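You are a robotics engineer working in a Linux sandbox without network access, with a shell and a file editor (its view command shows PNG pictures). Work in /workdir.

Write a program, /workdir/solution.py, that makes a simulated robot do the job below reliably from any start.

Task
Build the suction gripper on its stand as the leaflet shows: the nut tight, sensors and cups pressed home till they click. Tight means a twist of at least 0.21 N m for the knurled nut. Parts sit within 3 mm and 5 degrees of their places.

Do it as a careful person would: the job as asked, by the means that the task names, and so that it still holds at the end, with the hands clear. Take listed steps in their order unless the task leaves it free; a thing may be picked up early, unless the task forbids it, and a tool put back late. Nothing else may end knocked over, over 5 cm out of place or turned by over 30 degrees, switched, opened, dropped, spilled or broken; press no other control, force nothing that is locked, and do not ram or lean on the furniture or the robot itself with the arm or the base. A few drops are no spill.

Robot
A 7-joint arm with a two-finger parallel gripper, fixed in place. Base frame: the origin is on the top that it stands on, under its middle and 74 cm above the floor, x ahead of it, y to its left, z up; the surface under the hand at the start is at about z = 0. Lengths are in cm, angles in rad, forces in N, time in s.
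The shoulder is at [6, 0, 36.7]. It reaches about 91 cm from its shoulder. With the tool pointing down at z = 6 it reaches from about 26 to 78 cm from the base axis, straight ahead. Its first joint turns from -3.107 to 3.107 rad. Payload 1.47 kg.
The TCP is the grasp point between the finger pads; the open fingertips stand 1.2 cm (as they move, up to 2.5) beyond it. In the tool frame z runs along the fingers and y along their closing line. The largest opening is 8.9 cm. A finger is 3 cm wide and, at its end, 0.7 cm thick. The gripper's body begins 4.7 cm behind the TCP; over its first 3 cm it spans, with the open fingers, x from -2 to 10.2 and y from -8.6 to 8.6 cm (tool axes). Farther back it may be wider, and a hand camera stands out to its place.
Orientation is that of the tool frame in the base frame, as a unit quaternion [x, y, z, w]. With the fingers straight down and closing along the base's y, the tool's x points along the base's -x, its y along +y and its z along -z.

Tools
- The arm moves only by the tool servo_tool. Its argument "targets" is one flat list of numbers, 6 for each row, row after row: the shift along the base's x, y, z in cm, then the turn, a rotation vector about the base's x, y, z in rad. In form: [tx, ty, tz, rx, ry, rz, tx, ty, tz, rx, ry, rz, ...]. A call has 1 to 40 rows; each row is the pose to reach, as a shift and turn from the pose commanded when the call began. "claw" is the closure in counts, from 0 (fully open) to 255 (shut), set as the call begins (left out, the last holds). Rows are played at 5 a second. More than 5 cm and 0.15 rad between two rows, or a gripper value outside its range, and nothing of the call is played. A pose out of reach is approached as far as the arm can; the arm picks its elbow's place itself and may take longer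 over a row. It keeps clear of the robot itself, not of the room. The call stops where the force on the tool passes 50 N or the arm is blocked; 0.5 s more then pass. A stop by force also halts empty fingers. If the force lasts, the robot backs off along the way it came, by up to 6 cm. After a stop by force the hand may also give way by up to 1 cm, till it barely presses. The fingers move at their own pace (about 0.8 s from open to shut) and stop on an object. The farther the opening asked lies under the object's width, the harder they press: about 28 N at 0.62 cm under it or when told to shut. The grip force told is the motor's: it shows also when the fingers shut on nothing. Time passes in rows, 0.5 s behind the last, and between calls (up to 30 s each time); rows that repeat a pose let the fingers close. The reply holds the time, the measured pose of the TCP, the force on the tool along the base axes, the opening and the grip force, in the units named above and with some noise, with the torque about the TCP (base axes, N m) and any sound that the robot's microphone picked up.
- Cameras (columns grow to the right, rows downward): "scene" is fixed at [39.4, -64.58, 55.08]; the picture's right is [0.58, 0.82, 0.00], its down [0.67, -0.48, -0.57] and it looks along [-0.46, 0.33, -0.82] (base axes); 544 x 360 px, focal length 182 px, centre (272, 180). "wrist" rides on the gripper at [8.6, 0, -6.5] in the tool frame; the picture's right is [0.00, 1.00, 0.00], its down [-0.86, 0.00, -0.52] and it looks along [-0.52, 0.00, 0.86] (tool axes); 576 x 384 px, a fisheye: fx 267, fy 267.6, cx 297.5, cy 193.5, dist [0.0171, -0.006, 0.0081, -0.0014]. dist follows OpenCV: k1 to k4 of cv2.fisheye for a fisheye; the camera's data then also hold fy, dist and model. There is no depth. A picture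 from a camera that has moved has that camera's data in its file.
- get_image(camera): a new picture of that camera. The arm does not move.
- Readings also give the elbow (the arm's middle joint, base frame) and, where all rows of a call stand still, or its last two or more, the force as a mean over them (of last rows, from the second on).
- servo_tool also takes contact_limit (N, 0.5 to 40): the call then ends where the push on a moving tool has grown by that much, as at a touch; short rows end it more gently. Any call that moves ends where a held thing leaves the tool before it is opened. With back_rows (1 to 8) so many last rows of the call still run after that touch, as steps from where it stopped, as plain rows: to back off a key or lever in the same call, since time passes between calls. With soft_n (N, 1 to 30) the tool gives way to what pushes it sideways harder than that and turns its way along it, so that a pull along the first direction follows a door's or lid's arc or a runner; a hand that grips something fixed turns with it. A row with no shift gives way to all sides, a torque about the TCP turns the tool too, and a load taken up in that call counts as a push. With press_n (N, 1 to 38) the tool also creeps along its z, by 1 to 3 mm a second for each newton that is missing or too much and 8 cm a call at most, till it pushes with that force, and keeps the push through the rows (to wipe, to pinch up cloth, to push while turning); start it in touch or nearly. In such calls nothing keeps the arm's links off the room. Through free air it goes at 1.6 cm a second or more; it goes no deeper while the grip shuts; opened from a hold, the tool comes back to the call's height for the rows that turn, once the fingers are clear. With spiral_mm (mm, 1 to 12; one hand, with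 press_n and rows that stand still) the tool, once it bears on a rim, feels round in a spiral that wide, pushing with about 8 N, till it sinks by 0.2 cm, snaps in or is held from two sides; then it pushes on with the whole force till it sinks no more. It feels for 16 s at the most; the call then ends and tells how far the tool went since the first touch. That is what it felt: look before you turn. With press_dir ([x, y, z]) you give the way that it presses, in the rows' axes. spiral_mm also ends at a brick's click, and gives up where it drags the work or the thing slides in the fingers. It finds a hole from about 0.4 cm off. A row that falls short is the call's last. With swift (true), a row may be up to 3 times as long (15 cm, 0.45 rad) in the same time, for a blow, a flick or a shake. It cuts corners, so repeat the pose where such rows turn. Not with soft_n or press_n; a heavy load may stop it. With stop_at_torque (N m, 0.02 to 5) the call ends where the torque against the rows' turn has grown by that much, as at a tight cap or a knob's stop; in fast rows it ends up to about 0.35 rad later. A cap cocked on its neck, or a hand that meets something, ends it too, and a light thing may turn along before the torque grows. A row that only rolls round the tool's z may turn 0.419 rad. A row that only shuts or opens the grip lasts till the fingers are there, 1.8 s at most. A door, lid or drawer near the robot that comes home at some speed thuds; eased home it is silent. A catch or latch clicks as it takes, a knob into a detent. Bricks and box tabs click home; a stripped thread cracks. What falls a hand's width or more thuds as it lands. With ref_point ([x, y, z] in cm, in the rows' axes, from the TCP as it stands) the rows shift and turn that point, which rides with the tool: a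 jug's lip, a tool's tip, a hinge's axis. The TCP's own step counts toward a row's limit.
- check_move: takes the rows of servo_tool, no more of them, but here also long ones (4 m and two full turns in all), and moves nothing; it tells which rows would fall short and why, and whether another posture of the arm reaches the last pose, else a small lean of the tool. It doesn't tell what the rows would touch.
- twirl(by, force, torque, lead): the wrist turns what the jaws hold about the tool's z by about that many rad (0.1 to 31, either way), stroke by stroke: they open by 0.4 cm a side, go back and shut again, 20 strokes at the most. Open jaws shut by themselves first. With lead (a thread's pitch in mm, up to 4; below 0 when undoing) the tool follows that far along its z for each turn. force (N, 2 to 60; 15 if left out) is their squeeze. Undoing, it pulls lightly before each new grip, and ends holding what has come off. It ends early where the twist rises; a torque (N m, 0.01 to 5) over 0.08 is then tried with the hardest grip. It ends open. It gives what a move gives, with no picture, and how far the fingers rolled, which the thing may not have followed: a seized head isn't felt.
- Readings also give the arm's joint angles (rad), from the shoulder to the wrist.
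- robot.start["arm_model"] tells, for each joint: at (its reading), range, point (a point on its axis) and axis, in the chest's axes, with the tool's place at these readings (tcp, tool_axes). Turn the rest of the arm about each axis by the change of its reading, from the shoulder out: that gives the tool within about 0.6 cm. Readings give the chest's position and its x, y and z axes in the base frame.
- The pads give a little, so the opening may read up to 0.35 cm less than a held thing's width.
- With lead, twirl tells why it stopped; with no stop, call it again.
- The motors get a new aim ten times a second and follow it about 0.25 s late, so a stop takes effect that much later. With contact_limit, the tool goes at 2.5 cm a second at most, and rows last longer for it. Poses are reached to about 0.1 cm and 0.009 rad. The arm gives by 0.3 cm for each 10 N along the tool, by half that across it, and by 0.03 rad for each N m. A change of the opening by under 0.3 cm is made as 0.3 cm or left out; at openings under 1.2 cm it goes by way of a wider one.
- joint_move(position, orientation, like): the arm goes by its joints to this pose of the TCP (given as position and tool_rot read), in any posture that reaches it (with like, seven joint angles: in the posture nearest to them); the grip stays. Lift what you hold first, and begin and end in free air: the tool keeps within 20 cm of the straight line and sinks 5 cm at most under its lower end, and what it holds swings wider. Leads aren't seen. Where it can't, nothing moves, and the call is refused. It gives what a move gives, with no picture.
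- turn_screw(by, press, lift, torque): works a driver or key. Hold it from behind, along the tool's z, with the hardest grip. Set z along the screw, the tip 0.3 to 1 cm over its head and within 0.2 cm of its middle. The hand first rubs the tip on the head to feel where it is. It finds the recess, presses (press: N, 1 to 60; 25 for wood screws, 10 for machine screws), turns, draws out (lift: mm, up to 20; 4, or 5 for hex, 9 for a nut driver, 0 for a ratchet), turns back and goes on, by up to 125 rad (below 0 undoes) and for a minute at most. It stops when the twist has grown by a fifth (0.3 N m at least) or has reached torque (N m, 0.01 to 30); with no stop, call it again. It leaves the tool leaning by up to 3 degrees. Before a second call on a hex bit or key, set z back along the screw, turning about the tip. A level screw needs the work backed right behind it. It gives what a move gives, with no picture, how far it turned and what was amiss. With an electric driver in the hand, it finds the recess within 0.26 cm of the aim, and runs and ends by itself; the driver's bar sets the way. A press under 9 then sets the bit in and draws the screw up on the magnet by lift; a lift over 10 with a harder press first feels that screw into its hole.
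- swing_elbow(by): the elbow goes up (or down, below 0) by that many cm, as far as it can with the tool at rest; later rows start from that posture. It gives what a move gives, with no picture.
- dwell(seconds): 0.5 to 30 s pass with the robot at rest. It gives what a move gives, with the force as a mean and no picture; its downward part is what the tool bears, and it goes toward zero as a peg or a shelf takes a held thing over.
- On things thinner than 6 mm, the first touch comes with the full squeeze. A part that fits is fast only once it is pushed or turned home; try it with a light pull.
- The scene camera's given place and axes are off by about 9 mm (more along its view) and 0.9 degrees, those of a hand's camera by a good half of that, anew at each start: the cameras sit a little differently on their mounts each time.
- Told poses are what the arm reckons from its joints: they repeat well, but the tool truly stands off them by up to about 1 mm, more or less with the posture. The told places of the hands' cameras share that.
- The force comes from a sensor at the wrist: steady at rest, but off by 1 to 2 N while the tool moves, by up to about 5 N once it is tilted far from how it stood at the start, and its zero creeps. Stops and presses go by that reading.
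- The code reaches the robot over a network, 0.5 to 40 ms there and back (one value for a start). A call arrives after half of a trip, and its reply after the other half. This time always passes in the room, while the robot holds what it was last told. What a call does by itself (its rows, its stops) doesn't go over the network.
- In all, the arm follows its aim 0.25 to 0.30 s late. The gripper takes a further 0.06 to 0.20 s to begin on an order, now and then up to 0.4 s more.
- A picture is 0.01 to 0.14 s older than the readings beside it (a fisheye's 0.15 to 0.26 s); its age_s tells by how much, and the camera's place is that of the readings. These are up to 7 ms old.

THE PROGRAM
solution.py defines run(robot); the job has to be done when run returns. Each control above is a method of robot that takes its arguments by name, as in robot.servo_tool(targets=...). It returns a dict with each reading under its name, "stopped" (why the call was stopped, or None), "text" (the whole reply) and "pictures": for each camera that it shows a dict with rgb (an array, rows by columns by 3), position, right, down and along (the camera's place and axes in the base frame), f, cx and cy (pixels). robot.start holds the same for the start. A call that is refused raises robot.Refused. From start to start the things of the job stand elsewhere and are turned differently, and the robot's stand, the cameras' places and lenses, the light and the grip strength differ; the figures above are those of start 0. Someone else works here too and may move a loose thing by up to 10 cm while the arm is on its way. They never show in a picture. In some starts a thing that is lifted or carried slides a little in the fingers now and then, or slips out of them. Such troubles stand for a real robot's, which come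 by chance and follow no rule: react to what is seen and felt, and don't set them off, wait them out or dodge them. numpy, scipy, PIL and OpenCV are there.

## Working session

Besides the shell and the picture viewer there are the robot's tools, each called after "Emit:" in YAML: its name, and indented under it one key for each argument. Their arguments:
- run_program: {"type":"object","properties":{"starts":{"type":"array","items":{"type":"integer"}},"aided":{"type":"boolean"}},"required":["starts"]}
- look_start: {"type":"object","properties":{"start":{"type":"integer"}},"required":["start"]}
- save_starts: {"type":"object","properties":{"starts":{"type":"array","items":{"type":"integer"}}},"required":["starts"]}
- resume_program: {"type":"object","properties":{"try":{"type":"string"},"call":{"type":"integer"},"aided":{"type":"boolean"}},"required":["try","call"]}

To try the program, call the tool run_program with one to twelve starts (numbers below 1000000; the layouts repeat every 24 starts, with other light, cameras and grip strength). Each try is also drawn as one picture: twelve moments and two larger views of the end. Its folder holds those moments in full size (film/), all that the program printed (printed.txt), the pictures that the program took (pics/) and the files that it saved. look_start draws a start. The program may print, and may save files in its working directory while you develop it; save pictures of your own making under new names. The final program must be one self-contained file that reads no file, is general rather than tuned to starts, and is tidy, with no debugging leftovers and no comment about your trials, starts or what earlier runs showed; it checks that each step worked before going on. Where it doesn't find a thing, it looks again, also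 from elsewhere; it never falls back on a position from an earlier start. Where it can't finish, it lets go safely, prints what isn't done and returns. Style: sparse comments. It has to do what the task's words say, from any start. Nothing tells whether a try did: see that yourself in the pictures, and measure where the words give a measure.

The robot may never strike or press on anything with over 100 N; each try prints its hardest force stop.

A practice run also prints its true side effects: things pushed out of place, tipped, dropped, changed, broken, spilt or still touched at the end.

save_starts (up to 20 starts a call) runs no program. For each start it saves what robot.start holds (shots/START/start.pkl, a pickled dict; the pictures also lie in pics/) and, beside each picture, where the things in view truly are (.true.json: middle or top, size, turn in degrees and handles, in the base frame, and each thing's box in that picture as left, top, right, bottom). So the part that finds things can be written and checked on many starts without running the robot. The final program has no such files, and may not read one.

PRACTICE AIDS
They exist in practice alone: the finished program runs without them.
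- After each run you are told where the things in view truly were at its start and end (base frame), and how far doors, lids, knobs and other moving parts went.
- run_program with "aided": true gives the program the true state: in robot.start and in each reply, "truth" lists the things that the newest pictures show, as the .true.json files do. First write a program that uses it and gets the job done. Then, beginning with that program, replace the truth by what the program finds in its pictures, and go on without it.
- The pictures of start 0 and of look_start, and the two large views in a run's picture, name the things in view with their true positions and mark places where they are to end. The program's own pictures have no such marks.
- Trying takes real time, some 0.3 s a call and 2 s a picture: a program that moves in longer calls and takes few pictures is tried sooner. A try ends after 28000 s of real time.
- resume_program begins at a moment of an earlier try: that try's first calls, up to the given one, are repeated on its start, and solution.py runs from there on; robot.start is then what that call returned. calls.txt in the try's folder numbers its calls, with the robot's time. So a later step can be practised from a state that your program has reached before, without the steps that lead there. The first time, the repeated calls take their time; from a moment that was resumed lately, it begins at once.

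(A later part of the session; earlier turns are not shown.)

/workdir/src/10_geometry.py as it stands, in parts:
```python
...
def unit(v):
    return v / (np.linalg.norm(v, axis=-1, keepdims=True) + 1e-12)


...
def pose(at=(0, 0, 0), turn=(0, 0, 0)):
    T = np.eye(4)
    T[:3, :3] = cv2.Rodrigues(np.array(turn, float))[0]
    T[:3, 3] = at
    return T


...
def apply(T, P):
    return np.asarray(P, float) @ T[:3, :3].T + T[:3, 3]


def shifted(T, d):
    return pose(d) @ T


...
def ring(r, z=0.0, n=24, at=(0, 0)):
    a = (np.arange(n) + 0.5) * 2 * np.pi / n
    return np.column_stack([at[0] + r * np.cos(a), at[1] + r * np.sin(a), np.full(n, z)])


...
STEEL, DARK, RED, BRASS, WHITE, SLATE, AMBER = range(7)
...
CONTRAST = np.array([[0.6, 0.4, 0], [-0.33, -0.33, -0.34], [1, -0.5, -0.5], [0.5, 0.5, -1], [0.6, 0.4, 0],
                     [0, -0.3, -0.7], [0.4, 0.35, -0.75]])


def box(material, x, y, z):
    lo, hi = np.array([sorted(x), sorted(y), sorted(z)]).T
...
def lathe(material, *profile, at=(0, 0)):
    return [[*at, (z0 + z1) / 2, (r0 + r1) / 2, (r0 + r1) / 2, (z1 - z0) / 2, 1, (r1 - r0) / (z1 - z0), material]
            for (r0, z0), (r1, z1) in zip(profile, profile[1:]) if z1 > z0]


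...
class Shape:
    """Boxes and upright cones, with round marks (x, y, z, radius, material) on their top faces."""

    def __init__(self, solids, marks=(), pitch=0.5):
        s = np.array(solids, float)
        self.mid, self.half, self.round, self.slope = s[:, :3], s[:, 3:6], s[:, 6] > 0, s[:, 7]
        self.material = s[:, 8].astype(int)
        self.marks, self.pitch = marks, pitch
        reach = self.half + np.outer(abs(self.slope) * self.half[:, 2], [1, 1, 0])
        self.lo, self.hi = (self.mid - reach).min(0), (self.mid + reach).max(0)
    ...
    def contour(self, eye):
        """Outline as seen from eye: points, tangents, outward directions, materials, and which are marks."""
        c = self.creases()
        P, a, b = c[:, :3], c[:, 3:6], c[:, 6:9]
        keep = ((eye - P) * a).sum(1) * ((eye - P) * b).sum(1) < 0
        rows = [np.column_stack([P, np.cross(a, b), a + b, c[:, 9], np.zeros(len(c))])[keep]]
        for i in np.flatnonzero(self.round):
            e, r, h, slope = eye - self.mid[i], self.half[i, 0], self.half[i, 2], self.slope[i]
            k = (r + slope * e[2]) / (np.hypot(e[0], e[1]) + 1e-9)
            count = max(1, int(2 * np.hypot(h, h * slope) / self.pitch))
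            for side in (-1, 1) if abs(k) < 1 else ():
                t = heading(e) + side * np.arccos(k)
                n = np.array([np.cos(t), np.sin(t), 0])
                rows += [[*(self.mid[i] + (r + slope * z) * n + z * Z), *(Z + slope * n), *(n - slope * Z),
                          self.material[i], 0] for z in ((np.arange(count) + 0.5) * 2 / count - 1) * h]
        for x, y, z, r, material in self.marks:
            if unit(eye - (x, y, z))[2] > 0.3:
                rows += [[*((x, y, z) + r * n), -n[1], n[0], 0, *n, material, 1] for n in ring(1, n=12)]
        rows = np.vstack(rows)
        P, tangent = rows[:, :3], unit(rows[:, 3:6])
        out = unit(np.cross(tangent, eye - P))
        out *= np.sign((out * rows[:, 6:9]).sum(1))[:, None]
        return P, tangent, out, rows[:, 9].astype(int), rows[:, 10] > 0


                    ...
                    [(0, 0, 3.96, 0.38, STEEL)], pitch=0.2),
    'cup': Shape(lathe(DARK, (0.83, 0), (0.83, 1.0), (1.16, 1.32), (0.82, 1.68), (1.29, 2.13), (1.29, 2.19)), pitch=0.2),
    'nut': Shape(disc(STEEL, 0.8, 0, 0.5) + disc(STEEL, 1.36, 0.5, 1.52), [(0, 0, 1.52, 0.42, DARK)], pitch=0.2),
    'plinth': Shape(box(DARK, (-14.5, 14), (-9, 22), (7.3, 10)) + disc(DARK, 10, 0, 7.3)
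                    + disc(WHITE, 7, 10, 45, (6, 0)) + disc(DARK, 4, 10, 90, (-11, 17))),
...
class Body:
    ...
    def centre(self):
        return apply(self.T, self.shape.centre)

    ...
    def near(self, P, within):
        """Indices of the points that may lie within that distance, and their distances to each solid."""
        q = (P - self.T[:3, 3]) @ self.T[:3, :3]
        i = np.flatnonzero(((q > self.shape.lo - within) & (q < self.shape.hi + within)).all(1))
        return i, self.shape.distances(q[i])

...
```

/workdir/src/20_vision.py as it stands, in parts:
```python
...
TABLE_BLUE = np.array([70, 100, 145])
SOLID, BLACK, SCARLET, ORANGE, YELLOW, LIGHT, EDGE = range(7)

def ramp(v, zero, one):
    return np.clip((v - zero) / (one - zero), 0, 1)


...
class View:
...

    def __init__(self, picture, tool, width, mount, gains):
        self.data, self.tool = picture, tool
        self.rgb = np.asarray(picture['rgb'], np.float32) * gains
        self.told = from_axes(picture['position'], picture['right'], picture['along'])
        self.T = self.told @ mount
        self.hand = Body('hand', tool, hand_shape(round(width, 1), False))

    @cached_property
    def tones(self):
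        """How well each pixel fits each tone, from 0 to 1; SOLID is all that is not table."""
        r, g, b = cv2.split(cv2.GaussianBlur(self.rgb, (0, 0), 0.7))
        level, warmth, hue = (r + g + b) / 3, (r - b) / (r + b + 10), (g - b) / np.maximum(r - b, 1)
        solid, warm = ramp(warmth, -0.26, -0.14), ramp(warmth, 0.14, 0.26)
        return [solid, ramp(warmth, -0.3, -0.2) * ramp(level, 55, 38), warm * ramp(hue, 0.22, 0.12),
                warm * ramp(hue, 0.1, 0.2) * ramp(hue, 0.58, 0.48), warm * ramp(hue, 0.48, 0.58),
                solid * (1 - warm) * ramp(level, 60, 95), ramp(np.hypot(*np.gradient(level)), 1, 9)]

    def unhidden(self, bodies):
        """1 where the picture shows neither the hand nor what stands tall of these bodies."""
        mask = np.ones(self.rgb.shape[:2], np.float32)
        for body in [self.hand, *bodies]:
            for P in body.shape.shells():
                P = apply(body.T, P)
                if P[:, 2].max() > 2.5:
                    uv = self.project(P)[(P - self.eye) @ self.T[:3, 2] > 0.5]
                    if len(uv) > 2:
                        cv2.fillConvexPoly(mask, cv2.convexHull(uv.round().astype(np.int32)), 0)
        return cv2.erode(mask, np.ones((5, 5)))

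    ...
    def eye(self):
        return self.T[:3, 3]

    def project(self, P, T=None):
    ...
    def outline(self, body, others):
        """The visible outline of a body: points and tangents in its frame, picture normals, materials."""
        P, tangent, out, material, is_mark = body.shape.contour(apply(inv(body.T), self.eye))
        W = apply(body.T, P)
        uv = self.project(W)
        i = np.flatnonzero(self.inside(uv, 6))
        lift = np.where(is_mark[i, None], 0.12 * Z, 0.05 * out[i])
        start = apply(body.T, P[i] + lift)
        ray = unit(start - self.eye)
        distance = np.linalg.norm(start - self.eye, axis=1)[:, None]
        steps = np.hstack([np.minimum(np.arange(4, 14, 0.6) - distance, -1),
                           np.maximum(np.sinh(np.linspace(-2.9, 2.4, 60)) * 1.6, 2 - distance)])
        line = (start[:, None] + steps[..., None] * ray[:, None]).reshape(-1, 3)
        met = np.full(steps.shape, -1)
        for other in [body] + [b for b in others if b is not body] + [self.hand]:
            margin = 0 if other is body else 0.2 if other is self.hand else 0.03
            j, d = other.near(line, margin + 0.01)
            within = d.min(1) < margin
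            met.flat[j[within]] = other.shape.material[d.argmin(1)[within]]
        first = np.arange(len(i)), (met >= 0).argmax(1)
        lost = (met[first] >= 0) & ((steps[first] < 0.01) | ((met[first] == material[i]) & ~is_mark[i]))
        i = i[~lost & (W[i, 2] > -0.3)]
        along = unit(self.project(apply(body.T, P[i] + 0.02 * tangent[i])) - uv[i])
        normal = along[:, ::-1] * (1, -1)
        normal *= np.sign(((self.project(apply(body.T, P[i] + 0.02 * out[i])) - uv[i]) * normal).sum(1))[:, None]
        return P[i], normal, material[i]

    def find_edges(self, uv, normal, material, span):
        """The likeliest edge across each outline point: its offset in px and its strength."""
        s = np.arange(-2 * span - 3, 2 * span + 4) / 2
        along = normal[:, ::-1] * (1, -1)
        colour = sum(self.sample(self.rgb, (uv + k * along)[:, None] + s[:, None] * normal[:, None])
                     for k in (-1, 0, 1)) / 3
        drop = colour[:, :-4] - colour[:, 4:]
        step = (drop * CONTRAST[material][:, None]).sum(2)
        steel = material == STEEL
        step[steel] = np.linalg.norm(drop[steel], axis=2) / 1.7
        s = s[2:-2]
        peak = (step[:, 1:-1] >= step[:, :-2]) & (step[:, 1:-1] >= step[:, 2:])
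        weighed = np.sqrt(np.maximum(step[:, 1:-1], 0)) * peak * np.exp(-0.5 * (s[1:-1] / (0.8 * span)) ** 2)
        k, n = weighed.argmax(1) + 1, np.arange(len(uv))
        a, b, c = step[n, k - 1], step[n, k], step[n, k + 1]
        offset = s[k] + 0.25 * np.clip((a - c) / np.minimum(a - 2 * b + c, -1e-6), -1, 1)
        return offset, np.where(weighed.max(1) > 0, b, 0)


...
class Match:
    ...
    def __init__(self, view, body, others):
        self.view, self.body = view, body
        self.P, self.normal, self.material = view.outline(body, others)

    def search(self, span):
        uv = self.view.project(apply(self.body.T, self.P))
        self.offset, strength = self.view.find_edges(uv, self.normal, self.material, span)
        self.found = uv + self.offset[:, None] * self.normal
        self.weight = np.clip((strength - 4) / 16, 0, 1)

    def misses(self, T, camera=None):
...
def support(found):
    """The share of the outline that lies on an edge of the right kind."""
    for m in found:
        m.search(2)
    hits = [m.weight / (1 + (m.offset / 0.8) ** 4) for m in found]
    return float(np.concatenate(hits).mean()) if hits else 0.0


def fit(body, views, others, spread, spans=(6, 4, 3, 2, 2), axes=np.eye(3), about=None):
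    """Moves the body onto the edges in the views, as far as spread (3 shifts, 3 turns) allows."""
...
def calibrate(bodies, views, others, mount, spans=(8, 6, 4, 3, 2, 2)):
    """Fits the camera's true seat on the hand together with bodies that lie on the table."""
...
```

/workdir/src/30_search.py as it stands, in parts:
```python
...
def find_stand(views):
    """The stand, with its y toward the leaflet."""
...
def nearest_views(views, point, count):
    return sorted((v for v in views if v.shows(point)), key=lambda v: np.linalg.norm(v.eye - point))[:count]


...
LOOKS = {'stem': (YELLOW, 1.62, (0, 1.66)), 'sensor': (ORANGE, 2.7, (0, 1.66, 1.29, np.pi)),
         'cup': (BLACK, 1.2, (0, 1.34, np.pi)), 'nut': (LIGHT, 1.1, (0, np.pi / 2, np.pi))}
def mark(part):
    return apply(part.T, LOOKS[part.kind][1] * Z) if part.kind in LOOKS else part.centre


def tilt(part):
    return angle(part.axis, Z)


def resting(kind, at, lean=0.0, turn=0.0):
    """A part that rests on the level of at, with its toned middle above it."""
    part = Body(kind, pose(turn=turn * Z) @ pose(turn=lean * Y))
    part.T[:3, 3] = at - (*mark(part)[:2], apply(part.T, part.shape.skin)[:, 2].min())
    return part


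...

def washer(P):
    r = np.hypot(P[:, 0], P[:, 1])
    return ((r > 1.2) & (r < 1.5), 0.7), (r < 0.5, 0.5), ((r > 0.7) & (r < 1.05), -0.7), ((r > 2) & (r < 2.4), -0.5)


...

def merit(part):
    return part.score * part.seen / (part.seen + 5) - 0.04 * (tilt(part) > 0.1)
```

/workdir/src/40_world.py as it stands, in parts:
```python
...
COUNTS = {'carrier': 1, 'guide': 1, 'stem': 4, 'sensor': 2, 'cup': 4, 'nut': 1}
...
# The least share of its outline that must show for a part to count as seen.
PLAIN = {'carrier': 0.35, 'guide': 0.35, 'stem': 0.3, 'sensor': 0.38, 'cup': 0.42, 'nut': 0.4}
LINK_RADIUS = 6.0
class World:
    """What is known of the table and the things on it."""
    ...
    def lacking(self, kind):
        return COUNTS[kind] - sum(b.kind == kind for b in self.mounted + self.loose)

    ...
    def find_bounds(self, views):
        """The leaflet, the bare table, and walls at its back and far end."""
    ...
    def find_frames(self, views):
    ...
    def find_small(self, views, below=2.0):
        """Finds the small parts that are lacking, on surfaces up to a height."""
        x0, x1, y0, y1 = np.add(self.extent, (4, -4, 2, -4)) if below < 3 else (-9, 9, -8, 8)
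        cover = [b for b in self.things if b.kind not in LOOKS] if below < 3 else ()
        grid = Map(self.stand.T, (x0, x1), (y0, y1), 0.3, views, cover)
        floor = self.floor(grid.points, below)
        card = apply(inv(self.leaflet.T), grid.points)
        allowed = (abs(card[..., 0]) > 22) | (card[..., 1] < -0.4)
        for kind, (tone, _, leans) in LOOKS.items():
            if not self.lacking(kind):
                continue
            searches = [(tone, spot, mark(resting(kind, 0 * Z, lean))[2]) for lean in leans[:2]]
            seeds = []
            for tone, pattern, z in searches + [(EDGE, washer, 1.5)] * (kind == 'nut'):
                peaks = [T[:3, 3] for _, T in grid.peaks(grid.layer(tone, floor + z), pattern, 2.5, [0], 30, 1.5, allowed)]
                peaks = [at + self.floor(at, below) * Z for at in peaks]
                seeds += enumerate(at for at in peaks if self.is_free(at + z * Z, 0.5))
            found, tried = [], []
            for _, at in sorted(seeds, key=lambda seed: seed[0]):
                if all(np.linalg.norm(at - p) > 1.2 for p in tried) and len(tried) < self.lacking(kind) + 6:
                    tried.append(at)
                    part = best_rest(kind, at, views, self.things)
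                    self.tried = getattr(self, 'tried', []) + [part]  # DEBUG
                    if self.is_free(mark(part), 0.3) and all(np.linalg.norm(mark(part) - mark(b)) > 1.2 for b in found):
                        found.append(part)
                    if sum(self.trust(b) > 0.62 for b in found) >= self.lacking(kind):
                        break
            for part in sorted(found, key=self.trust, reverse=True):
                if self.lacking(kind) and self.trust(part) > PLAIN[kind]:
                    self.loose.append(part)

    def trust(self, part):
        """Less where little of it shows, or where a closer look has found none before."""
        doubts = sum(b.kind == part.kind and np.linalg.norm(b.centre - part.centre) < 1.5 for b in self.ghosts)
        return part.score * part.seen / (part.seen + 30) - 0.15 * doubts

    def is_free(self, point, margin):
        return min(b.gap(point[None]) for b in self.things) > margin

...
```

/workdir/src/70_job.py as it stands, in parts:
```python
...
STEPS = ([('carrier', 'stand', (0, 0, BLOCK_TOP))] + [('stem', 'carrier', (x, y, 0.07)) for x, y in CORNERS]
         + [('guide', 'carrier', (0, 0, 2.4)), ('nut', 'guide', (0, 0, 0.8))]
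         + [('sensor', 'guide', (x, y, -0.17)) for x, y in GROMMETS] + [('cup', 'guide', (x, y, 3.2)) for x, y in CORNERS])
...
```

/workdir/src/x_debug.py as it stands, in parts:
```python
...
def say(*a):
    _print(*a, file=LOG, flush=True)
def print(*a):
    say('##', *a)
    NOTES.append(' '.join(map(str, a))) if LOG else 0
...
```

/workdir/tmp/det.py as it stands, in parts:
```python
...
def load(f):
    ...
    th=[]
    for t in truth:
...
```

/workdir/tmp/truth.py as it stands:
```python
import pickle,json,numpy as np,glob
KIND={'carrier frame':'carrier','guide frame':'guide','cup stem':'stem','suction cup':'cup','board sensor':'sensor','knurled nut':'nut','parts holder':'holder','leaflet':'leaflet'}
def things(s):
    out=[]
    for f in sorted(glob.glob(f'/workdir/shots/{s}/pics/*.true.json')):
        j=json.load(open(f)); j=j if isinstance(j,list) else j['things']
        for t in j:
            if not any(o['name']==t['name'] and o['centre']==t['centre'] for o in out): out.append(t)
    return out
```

```bash
cd /workdir; cat > tmp/ed.py <<'E'
def sub(p,a,b):
    p='/workdir/src/'+p; s=open(p).read(); assert s.count(a)==1,(p,a,s.count(a)); open(p,'w').write(s.replace(a,b))
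def between(p,a,b,new):
    p='/workdir/src/'+p; s=open(p).read(); assert s.count(a)==1,(p,a,s.count(a)); i=s.index(a); j=s.index(b,i) if b else len(s); open(p,'w').write(s[:i]+new+s[j:])
E
cd tmp; python3 - <<'E'
from ed import *
p='10_geometry.py'
sub(p,"""[0, -0.3, -0.7], [0.4, 0.35, -0.75]])
""","""[0, -0.3, -0.7], [0.4, 0.35, -0.75]])
# Materials in the same group differ little from each other.
GROUP = np.array([STEEL, DARK, RED, BRASS, STEEL, DARK, AMBER, -1])
""")
sub(p,'''"""Boxes and upright cones, with round marks (x, y, z, radius, material) on their top faces."""''','''"""Boxes and upright cones, with round marks (x, y, z, radius, material) that face up, or down at z = 0."""''')
sub(p,"""            if unit(eye - (x, y, z))[2] > 0.3:""","""            if unit(eye - (x, y, z))[2] * (1 if z else -1) > 0.4:""")
sub(p,"""    'cup': Shape(lathe(DARK, (0.83, 0), (0.83, 1.0), (1.16, 1.32), (0.82, 1.68), (1.29, 2.13), (1.29, 2.19)), pitch=0.2),
""","""    'cup': Shape(lathe(DARK, (0.83, 0), (0.83, 1.0), (1.16, 1.32), (0.82, 1.68), (1.29, 2.13), (1.29, 2.19)),
                 [(0, 0, 2.1, 0.2, DARK)], pitch=0.2),
""")
sub(p,"""[(0, 0, 1.52, 0.42, DARK)], pitch=0.2),""","""
                 [(0, 0, 1.52, 0.42, DARK), (0, 0, 0, 0.47, DARK)], pitch=0.2),""")
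sub(p,"1.36, 0.5, 1.52), \n","1.36, 0.5, 1.52),\n")
p='20_vision.py'
sub(p,"""    def unhidden(self, bodies):""","""    @cached_property
    def grain(self):
        smooth = cv2.blur(self.rgb[100:-100, 100:-100], (1, 3))
        return np.median(np.linalg.norm(smooth[:, 2:] - smooth[:, :-2], axis=2)) / 1.7

    def unhidden(self, bodies):""")
sub(p,"""The visible outline of a body: points and tangents in its frame, picture normals, materials.""","""The visible outline of a body: points in its frame, picture normals, materials, and which are faint.""")
sub(p,"""        lift = np.where(is_mark[i, None], 0.12 * Z, 0.05 * out[i])
""","""        lift = np.where(is_mark[i, None], np.where(P[i, 2:] > 0, 0.14, -0.14) * Z, 0.05 * out[i])
""")
between(p,"        met = np.full(steps.shape, -1)","        along = unit(self.project(apply(body.T, P[i] + 0.02 * tangent","""        met, own = np.full(steps.shape, -1), np.zeros(steps.shape, bool)
        for other in [self.hand] + [b for b in others if b is not body] + [body]:
            margin = 0 if other is body else 0.2 if other is self.hand else 0.03
            j, d = other.near(line, margin + 0.01)
            within = d.min(1) < margin
            met.flat[j[within]] = other.shape.material[d.argmin(1)[within]]
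            own.flat[j[within]] = other is body or other is self.hand
        first = np.arange(len(i)), (met >= 0).argmax(1)
        faint = (GROUP[met[first]] == GROUP[material[i]]) & ~is_mark[i]
        keep = ((met[first] < 0) | (steps[first] > 0.01)) & ~(faint & own[first]) & (W[i, 2] > -0.3)
        i, faint = i[keep], faint[keep] | (is_mark[i] & (material[i] == DARK) & (body.shape.material == DARK).all())[keep]
""")
sub(p,"        return P[i], normal, material[i]\n","        return P[i], normal, material[i], faint\n")
sub(p,"def find_edges(self, uv, normal, material, span):","def find_edges(self, uv, normal, material, faint, span):")
sub(p,"""        steel = material == STEEL
        step[steel] = np.linalg.norm(drop[steel], axis=2) / 1.7
""","""        either = faint | (material == STEEL)
        step[either] = np.linalg.norm(drop[either], axis=2) / 1.7
""")
sub(p,"""        self.P, self.normal, self.material = view.outline(body, others)
""","""        self.P, self.normal, self.material, self.faint = view.outline(body, others)
        self.say = np.where(self.faint, 0.5, 1)
""")
sub(p,"self.material, span)","self.material, self.faint, span)")
sub(p,"""        self.weight = np.clip((strength - 4) / 16, 0, 1)
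""","""        self.weight = self.say * np.clip((strength - 1 - 1.6 * self.view.grain) / np.where(self.faint, 6, 15), 0, 1)
""")
sub(p,"""    hits = [m.weight / (1 + (m.offset / 0.8) ** 4) for m in found]
    return float(np.concatenate(hits).mean()) if hits else 0.0
""","""    hits = sum((m.weight / (1 + (m.offset / 0.8) ** 4)).sum() for m in found)
    return hits / sum(m.say.sum() for m in found) if found else 0.0
""")
E
cat > bench.py <<'E'
from det import *
from multiprocessing import Pool
import io,contextlib
def prep(f):
    run=f.rsplit('/',1)[0];views,th=load(f);v0,_=load(run+'/survey0.pkl')
    import os
    c=run+'/bench.pkl'
    if not os.path.exists(c):
        w=World();w.stand=find_stand(v0[:2]);mount=calibrate([w.stand],v0,w.things,np.eye(4));w.find_bounds(v0);w.find_frames(v0);mount=calibrate([w.stand]+w.loose,v0,w.things,mount)
        pickle.dump((w.stand.T,mount),open(c,'wb'))
    S,mount=pickle.load(open(c,'rb'))
    for v in views: v.T=v.told@mount
    w=World();w.stand=Body('stand',S)
    if not f.endswith('y0.pkl'):
        last=pickle.load(open(f,'rb'))[1][-130:];th=[t for t in th if any(t['centre']==o['centre'] for o in last)]
    fr={'stand':S}
    for kind,base,seat in STEPS:
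        b=Body(kind,fr[base]@pose(seat));fr[kind]=b.T
        m=[t for t in th if KIND.get(t['name'])==kind and np.linalg.norm(b.centre-t['centre'])<.7]
        if m: w.mounted.append(b);th=[t for t in th if t not in m]
    return w,views,th
def one(f):
  o=io.StringIO()
  with contextlib.redirect_stdout(o):
    t0=time.time();w,views,th=prep(f);w.find_bounds(views);w.find_frames(views);w.find_small(views)
    if any(map(w.lacking,COUNTS)): w.find_small(views,11)
    used=set();lo={};hi={}
    for b in w.loose+[b for b in getattr(w,'tried',[]) if b not in w.loose]:
        c=[(np.linalg.norm(b.centre-t['centre']),i) for i,t in enumerate(th) if KIND.get(t['name'])==b.kind];d,i=min(c) if c else (99,0)
        ok=d<.6 and abs(np.degrees(tilt(b))-th[i]['tilt'])<20;tr=w.trust(b)
        if b in w.loose and ok: used.add(i);lo[b.kind]=min(lo.get(b.kind,9),tr)
        if d>1.5 and w.fits(b): hi[b.kind]=max(hi.get(b.kind,0),tr)
        if (b in w.loose and not ok) or (b not in w.loose and d<1.5 and i not in used): print('  ','*' if b in w.loose else ' ',b.kind,b.centre.round(1),'tilt',round(np.degrees(tilt(b))),'score',round(b.score,2),b.seen,'trust',round(tr,2),'err',round(d,2),th[i]['tilt'] if d<2 else '',w.fits(b))
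    for i,t in enumerate(th):
        if i not in used and KIND.get(t['name']) in COUNTS: print('   MISSED',t['name'],t['centre'],t['tilt'])
  return f"{f.split('runs/')[1]} {time.time()-t0:.0f}s "+' '.join(f'{k} {lo.get(k,np.nan):.2f}/{hi.get(k,0):.2f}' for k in COUNTS if k in lo or k in hi)+'\n'+o.getvalue()
if __name__=='__main__':
    cv2.setNumThreads(1)
    with Pool(2) as p:
        for r in p.imap(one,sys.argv[1:]): print(r,end='',flush=True)
E
python3 - <<'E'
from ed import *
p='40_world.py'
sub(p,"if self.is_free(mark(part), 0.3) and all(np.linalg.norm(mark(part) - mark(b)) > 1.2 for b in found):\n                        found.append(part)",
"found = self.distinct(found + [part] * self.fits(part))")
sub(p,"            for part in sorted(found, key=self.trust, reverse=True):\n","            for part in found:\n")
sub(p,"""    def trust(self, part):""","""    def distinct(self, parts):
        best = []
        for part in sorted(parts, key=self.trust, reverse=True):
            if all(np.linalg.norm(mark(part) - mark(b)) > 1.4 for b in best):
                best.append(part)
        return best

    def fits(self, part):
        \"\"\"Whether a part could lie there: in nothing else, and borne by something.\"\"\"
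        skin = apply(part.T, part.shape.skin)
        gap = min(skin[:, 2].min(), *(b.gap(skin) for b in self.things if b is not part))
        return bool(-0.3 < gap < 0.4) and self.is_free(mark(part), 0.3)

    def trust(self, part):""")
E
export OMP_NUM_THREADS=1 OPENBLAS_NUM_THREADS=1; time python3 bench.py ../runs/017_start{0,1,2,3,4,5,6,7,8,9,10,11}/survey0.pkl ../runs/017_start4/survey{2,3}.pkl ../runs/017_start10/survey{1,2}.pkl
```

```text
multiprocessing.pool.RemoteTraceback: 
"""
Traceback (most recent call last):
  File "/workdir/tmp/bench.py", line 25, in one
    t0=time.time();w,views,th=prep(f);w.find_bounds(views);w.find_frames(views);w.find_small(views)
                                                                                ~~~~~~~~~~~~^^^^^^^
  File "/workdir/src/40_world.py", line 85, in find_small
    found = self.distinct(found + [part] * self.fits(part))
                                  ~~~~~~~^~~~~~~~~~~~~~~~~
TypeError: can't multiply sequence by non-int of type 'numpy.bool'
"""

The above exception was the direct cause of the following exception:

Traceback (most recent call last):
  File "/workdir/tmp/bench.py", line 40, in <module>
    for r in p.imap(one,sys.argv[1:]): print(r,end='',flush=True)
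             ~~~~~~^^^^^^^^^^^^^^^^^^
TypeError: can't multiply sequence by non-int of type 'numpy.bool'

real	0m9.210s
user	0m17.255s
sys	0m0.498s
```

```bash
cd /workdir/tmp; python3 - <<'E'
from ed import *
sub('40_world.py',"found = self.distinct(found + [part] * self.fits(part))","if self.fits(part):\n                        found = self.distinct(found + [part])")
sub('40_world.py',"return bool(-0.3 < gap < 0.4) and","return -0.3 < gap < 0.4 and")
E
export OMP_NUM_THREADS=1 OPENBLAS_NUM_THREADS=1; time python3 bench.py ../runs/017_start{0,1,2,3,4,5,6,7,8,9,10,11}/survey0.pkl ../runs/017_start4/survey{2,3}.pkl ../runs/017_start10/survey{1,2}.pkl
```

```text
017_start0/survey0.pkl 9s carrier 0.78/0.00 guide 0.88/0.00 stem 0.63/0.00 sensor 0.77/0.00 cup 0.82/0.00 nut 0.73/0.00
017_start1/survey0.pkl 31s carrier 0.63/0.00 guide 0.67/0.00 stem 0.44/0.00 sensor 0.59/0.00 cup 0.62/0.12 nut 0.49/0.18
017_start2/survey0.pkl 12s carrier 0.69/0.00 guide 0.86/0.00 stem 0.60/0.00 sensor 0.73/0.00 cup 0.85/0.00 nut 0.68/0.00
017_start3/survey0.pkl 12s carrier 0.71/0.00 guide 0.88/0.00 stem 0.63/0.00 sensor 0.79/0.00 cup 0.83/0.00 nut 0.68/0.00
017_start4/survey0.pkl 15s carrier 0.72/0.00 guide 0.79/0.00 stem 0.62/0.00 sensor 0.75/0.00 cup 0.74/0.00 nut 0.68/0.00
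017_start5/survey0.pkl 14s carrier 0.72/0.00 guide 0.80/0.00 stem 0.48/0.00 sensor 0.73/0.00 cup 0.75/0.00 nut 0.65/0.00
017_start6/survey0.pkl 21s carrier 0.58/0.00 guide 0.69/0.00 stem 0.46/0.00 sensor 0.62/0.00 cup 0.72/0.00 nut 0.58/0.27
017_start7/survey0.pkl 15s carrier 0.80/0.00 guide 0.83/0.00 stem 0.60/0.00 sensor 0.73/0.00 cup 0.80/0.23 nut 0.69/0.00
017_start8/survey0.pkl 15s carrier 0.77/0.00 guide 0.84/0.00 stem 0.64/0.00 sensor 0.70/0.00 cup 0.85/0.27 nut 0.65/0.00
017_start9/survey0.pkl 27s carrier 0.66/0.00 guide 0.75/0.00 stem 0.61/0.00 sensor 0.65/0.00 cup 0.79/0.00 nut 0.59/0.19
017_start10/survey0.pkl 26s carrier 0.80/0.00 guide 0.84/0.00 stem 0.63/0.00 sensor 0.71/0.00 cup 0.71/0.35 nut 0.68/0.00
017_start11/survey0.pkl 17s carrier 0.69/0.00 guide 0.76/0.00 stem 0.54/0.00 sensor 0.70/0.00 cup 0.72/0.00 nut 0.62/0.00
017_start4/survey2.pkl 16s sensor 0.72/0.00 cup 0.74/0.00 nut nan/0.28
   MISSED knurled nut [61.8, 14.9, 2.4] 180
017_start4/survey3.pkl 17s sensor 0.74/0.00 cup 0.71/0.00 nut nan/0.34
   MISSED knurled nut [61.8, 14.9, 2.4] 180
017_start10/survey1.pkl 18s carrier 0.78/0.00 guide 0.86/0.00 stem 0.62/0.00 sensor 0.74/0.00 cup 0.67/0.36 nut 0.68/0.00
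017_start10/survey2.pkl 35s carrier 0.72/0.00 guide 0.86/0.00 stem 0.67/0.00 sensor 0.73/0.00 cup 0.83/0.31 nut 0.66/0.16
   * cup [ 58.1 -10.1   2.1] tilt 29 score 0.58 443 trust 0.54 err 0.56 0 False
     cup [ 57.8 -10.5   1.9] tilt 20 score 0.48 437 trust 0.45 err 0.54 0 False
     cup [57.7 -8.6  2.1] tilt 180 score 0.22 316 trust 0.2 err 1.46 0 True
   MISSED suction cup [57.5, -10.1, 2.1] 0
real	2m43.486s
user	4m54.144s
sys	0m1.193s
```

```bash
cd /workdir/tmp; python3 - <<'E'
from ed import *
p='20_vision.py'
sub(p,"SOLID, BLACK, SCARLET, ORANGE, YELLOW, LIGHT, EDGE = range(7)","SOLID, BLACK, SCARLET, ORANGE, YELLOW, LIGHT, EDGE, HOLE = range(8)")
sub(p,"ramp(np.hypot(*np.gradient(level)), 1, 9)]","ramp(np.hypot(*np.gradient(level)) / np.sqrt(level + 10), 0.1, 0.8),\n                ramp(level / (cv2.blur(level, (15, 15)) + 1), 0.9, 0.6)]")
p='30_search.py'
between(p,"def washer(P):","def merit(part):",'''def rim(P):
    r = np.hypot(P[:, 0], P[:, 1])
    return ((r > 1.15) & (r < 1.5), 1), ((r > 0.7) & (r < 1.0), -0.6), ((r > 1.8) & (r < 2.2), -0.4)


def dot(P):
    r = np.hypot(P[:, 0], P[:, 1])
    return (r < 0.4, 1), ((r > 0.7) & (r < 1.2), -1)


def clues(kind):
    """What gives a part away: a tone, its pattern and its height."""
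    tone, _, leans = LOOKS[kind]
    spots = [(tone, spot, mark(resting(kind, 0 * Z, lean))[2]) for lean in leans[:2]]
    return spots + {'nut': [(HOLE, dot, 1.5), (EDGE, rim, 1.4)], 'cup': [(EDGE, rim, 2.2)]}.get(kind, [])


def best_rest(kind, at, views, others):
    """Tries each way in which the part can rest near a point."""
    def settle(start, spread, spans=(6, 4, 3, 2)):
        return fit(start, views, others, spread, spans)

    views, found = nearest_views(views, at, 4), []
    for lean in LOOKS[kind][2]:
        lying = np.sin(lean) > 0.1
        for turn in np.arange(0, 6.28, np.pi / 3) if lying else [0]:
            found.append(settle(resting(kind, at, lean, turn), (0.5, 0.5, 0.03, 0, 0, 0.5 * lying)))
        if found[0].score > 0.85:
            break
    best = max(found, key=merit)
    if 0.2 < best.score < 0.65:
        starts = [Body(kind, shifted(b.T, d)) for b in {best, found[0]} for d in ring(0.6, n=5)]
        best = max([best] + [settle(b, (0.5, 0.5, 0.03, 0, 0, 0.3 * (np.sin(tilt(b)) > 0.1))) for b in starts], key=merit)
    if 0.25 < best.score < 0.65 and len(views) > 1:
        starts = [Body(kind, best.T)] + [resting(kind, at * (1, 1, 0) + max(at[2] - 1, 0.2) * Z, 0.45, turn)
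                                         for turn in np.arange(4) * np.pi / 2]
        leaning = max((settle(b, (0.5, 0.5, 0.4, 0.25, 0.25, 0.25), (6, 4, 3, 3, 2, 2)) for b in starts), key=merit)
        if merit(leaning) > merit(best) + 0.12:
            return leaning
    return best


''')
p='40_world.py'
between(p,"        for kind, (tone, _, leans) in LOOKS.items():","                peaks = [T[:3, 3]","""        for kind in filter(self.lacking, LOOKS):
            seeds = []
            for tone, pattern, z in clues(kind):
""")
sub(p,"self.lacking(kind) + 6:","self.lacking(kind) + 9:")
sub(p,"sum(self.trust(b) > 0.62 for b in found)","sum(self.trust(b) > PLAIN[kind] + 0.14 for b in found)")
sub(p,"'stem': 0.3, 'sensor': 0.38, 'cup': 0.42, 'nut': 0.4}","'stem': 0.3, 'sensor': 0.38, 'cup': 0.45, 'nut': 0.38}")
sub(p,"and self.is_free(mark(part), 0.3)\n","and (part in self.loose or self.is_free(mark(part), 0.3))\n")
E
export OMP_NUM_THREADS=1 OPENBLAS_NUM_THREADS=1; time python3 bench.py ../runs/017_start{1,6,9,11}/survey0.pkl ../runs/017_start4/survey{2,3,4,5}.pkl ../runs/017_start10/survey{1,2} ../runs/017_start6/survey{1,2,3}.pkl 2>&1 | grep -v "^ *File\|\^\^" | head -40
```

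```text
017_start1/survey0.pkl 15s carrier 0.63/0.00 guide 0.67/0.00 stem 0.44/0.00 sensor 0.60/0.00 cup 0.62/0.00 nut 0.53/0.00
017_start6/survey0.pkl 14s carrier 0.58/0.00 guide 0.69/0.00 stem 0.46/0.00 sensor 0.62/0.00 cup 0.72/0.00 nut 0.58/0.00
017_start9/survey0.pkl 11s carrier 0.66/0.00 guide 0.75/0.00 stem 0.61/0.00 sensor 0.65/0.00 cup 0.79/0.00 nut 0.59/0.16
017_start11/survey0.pkl 15s carrier 0.69/0.00 guide 0.76/0.00 stem 0.54/0.00 sensor 0.70/0.00 cup 0.72/0.00 nut 0.62/0.19
017_start4/survey2.pkl 5s sensor 0.72/0.00 cup 0.74/0.00 nut 0.77/0.03
017_start4/survey3.pkl 7s sensor 0.74/0.00 cup 0.71/0.00 nut 0.71/0.14
017_start4/survey4.pkl 9s sensor 0.67/0.00 cup 0.77/0.00 nut 0.70/0.12
017_start4/survey5.pkl 8s sensor 0.71/0.00 cup 0.75/0.00 nut 0.72/0.22
multiprocessing.pool.RemoteTraceback: 
"""
Traceback (most recent call last):
"""

The above exception was the direct cause of the following exception:

Traceback (most recent call last):
real	0m44.443s
user	1m27.389s
sys	0m0.606s
```

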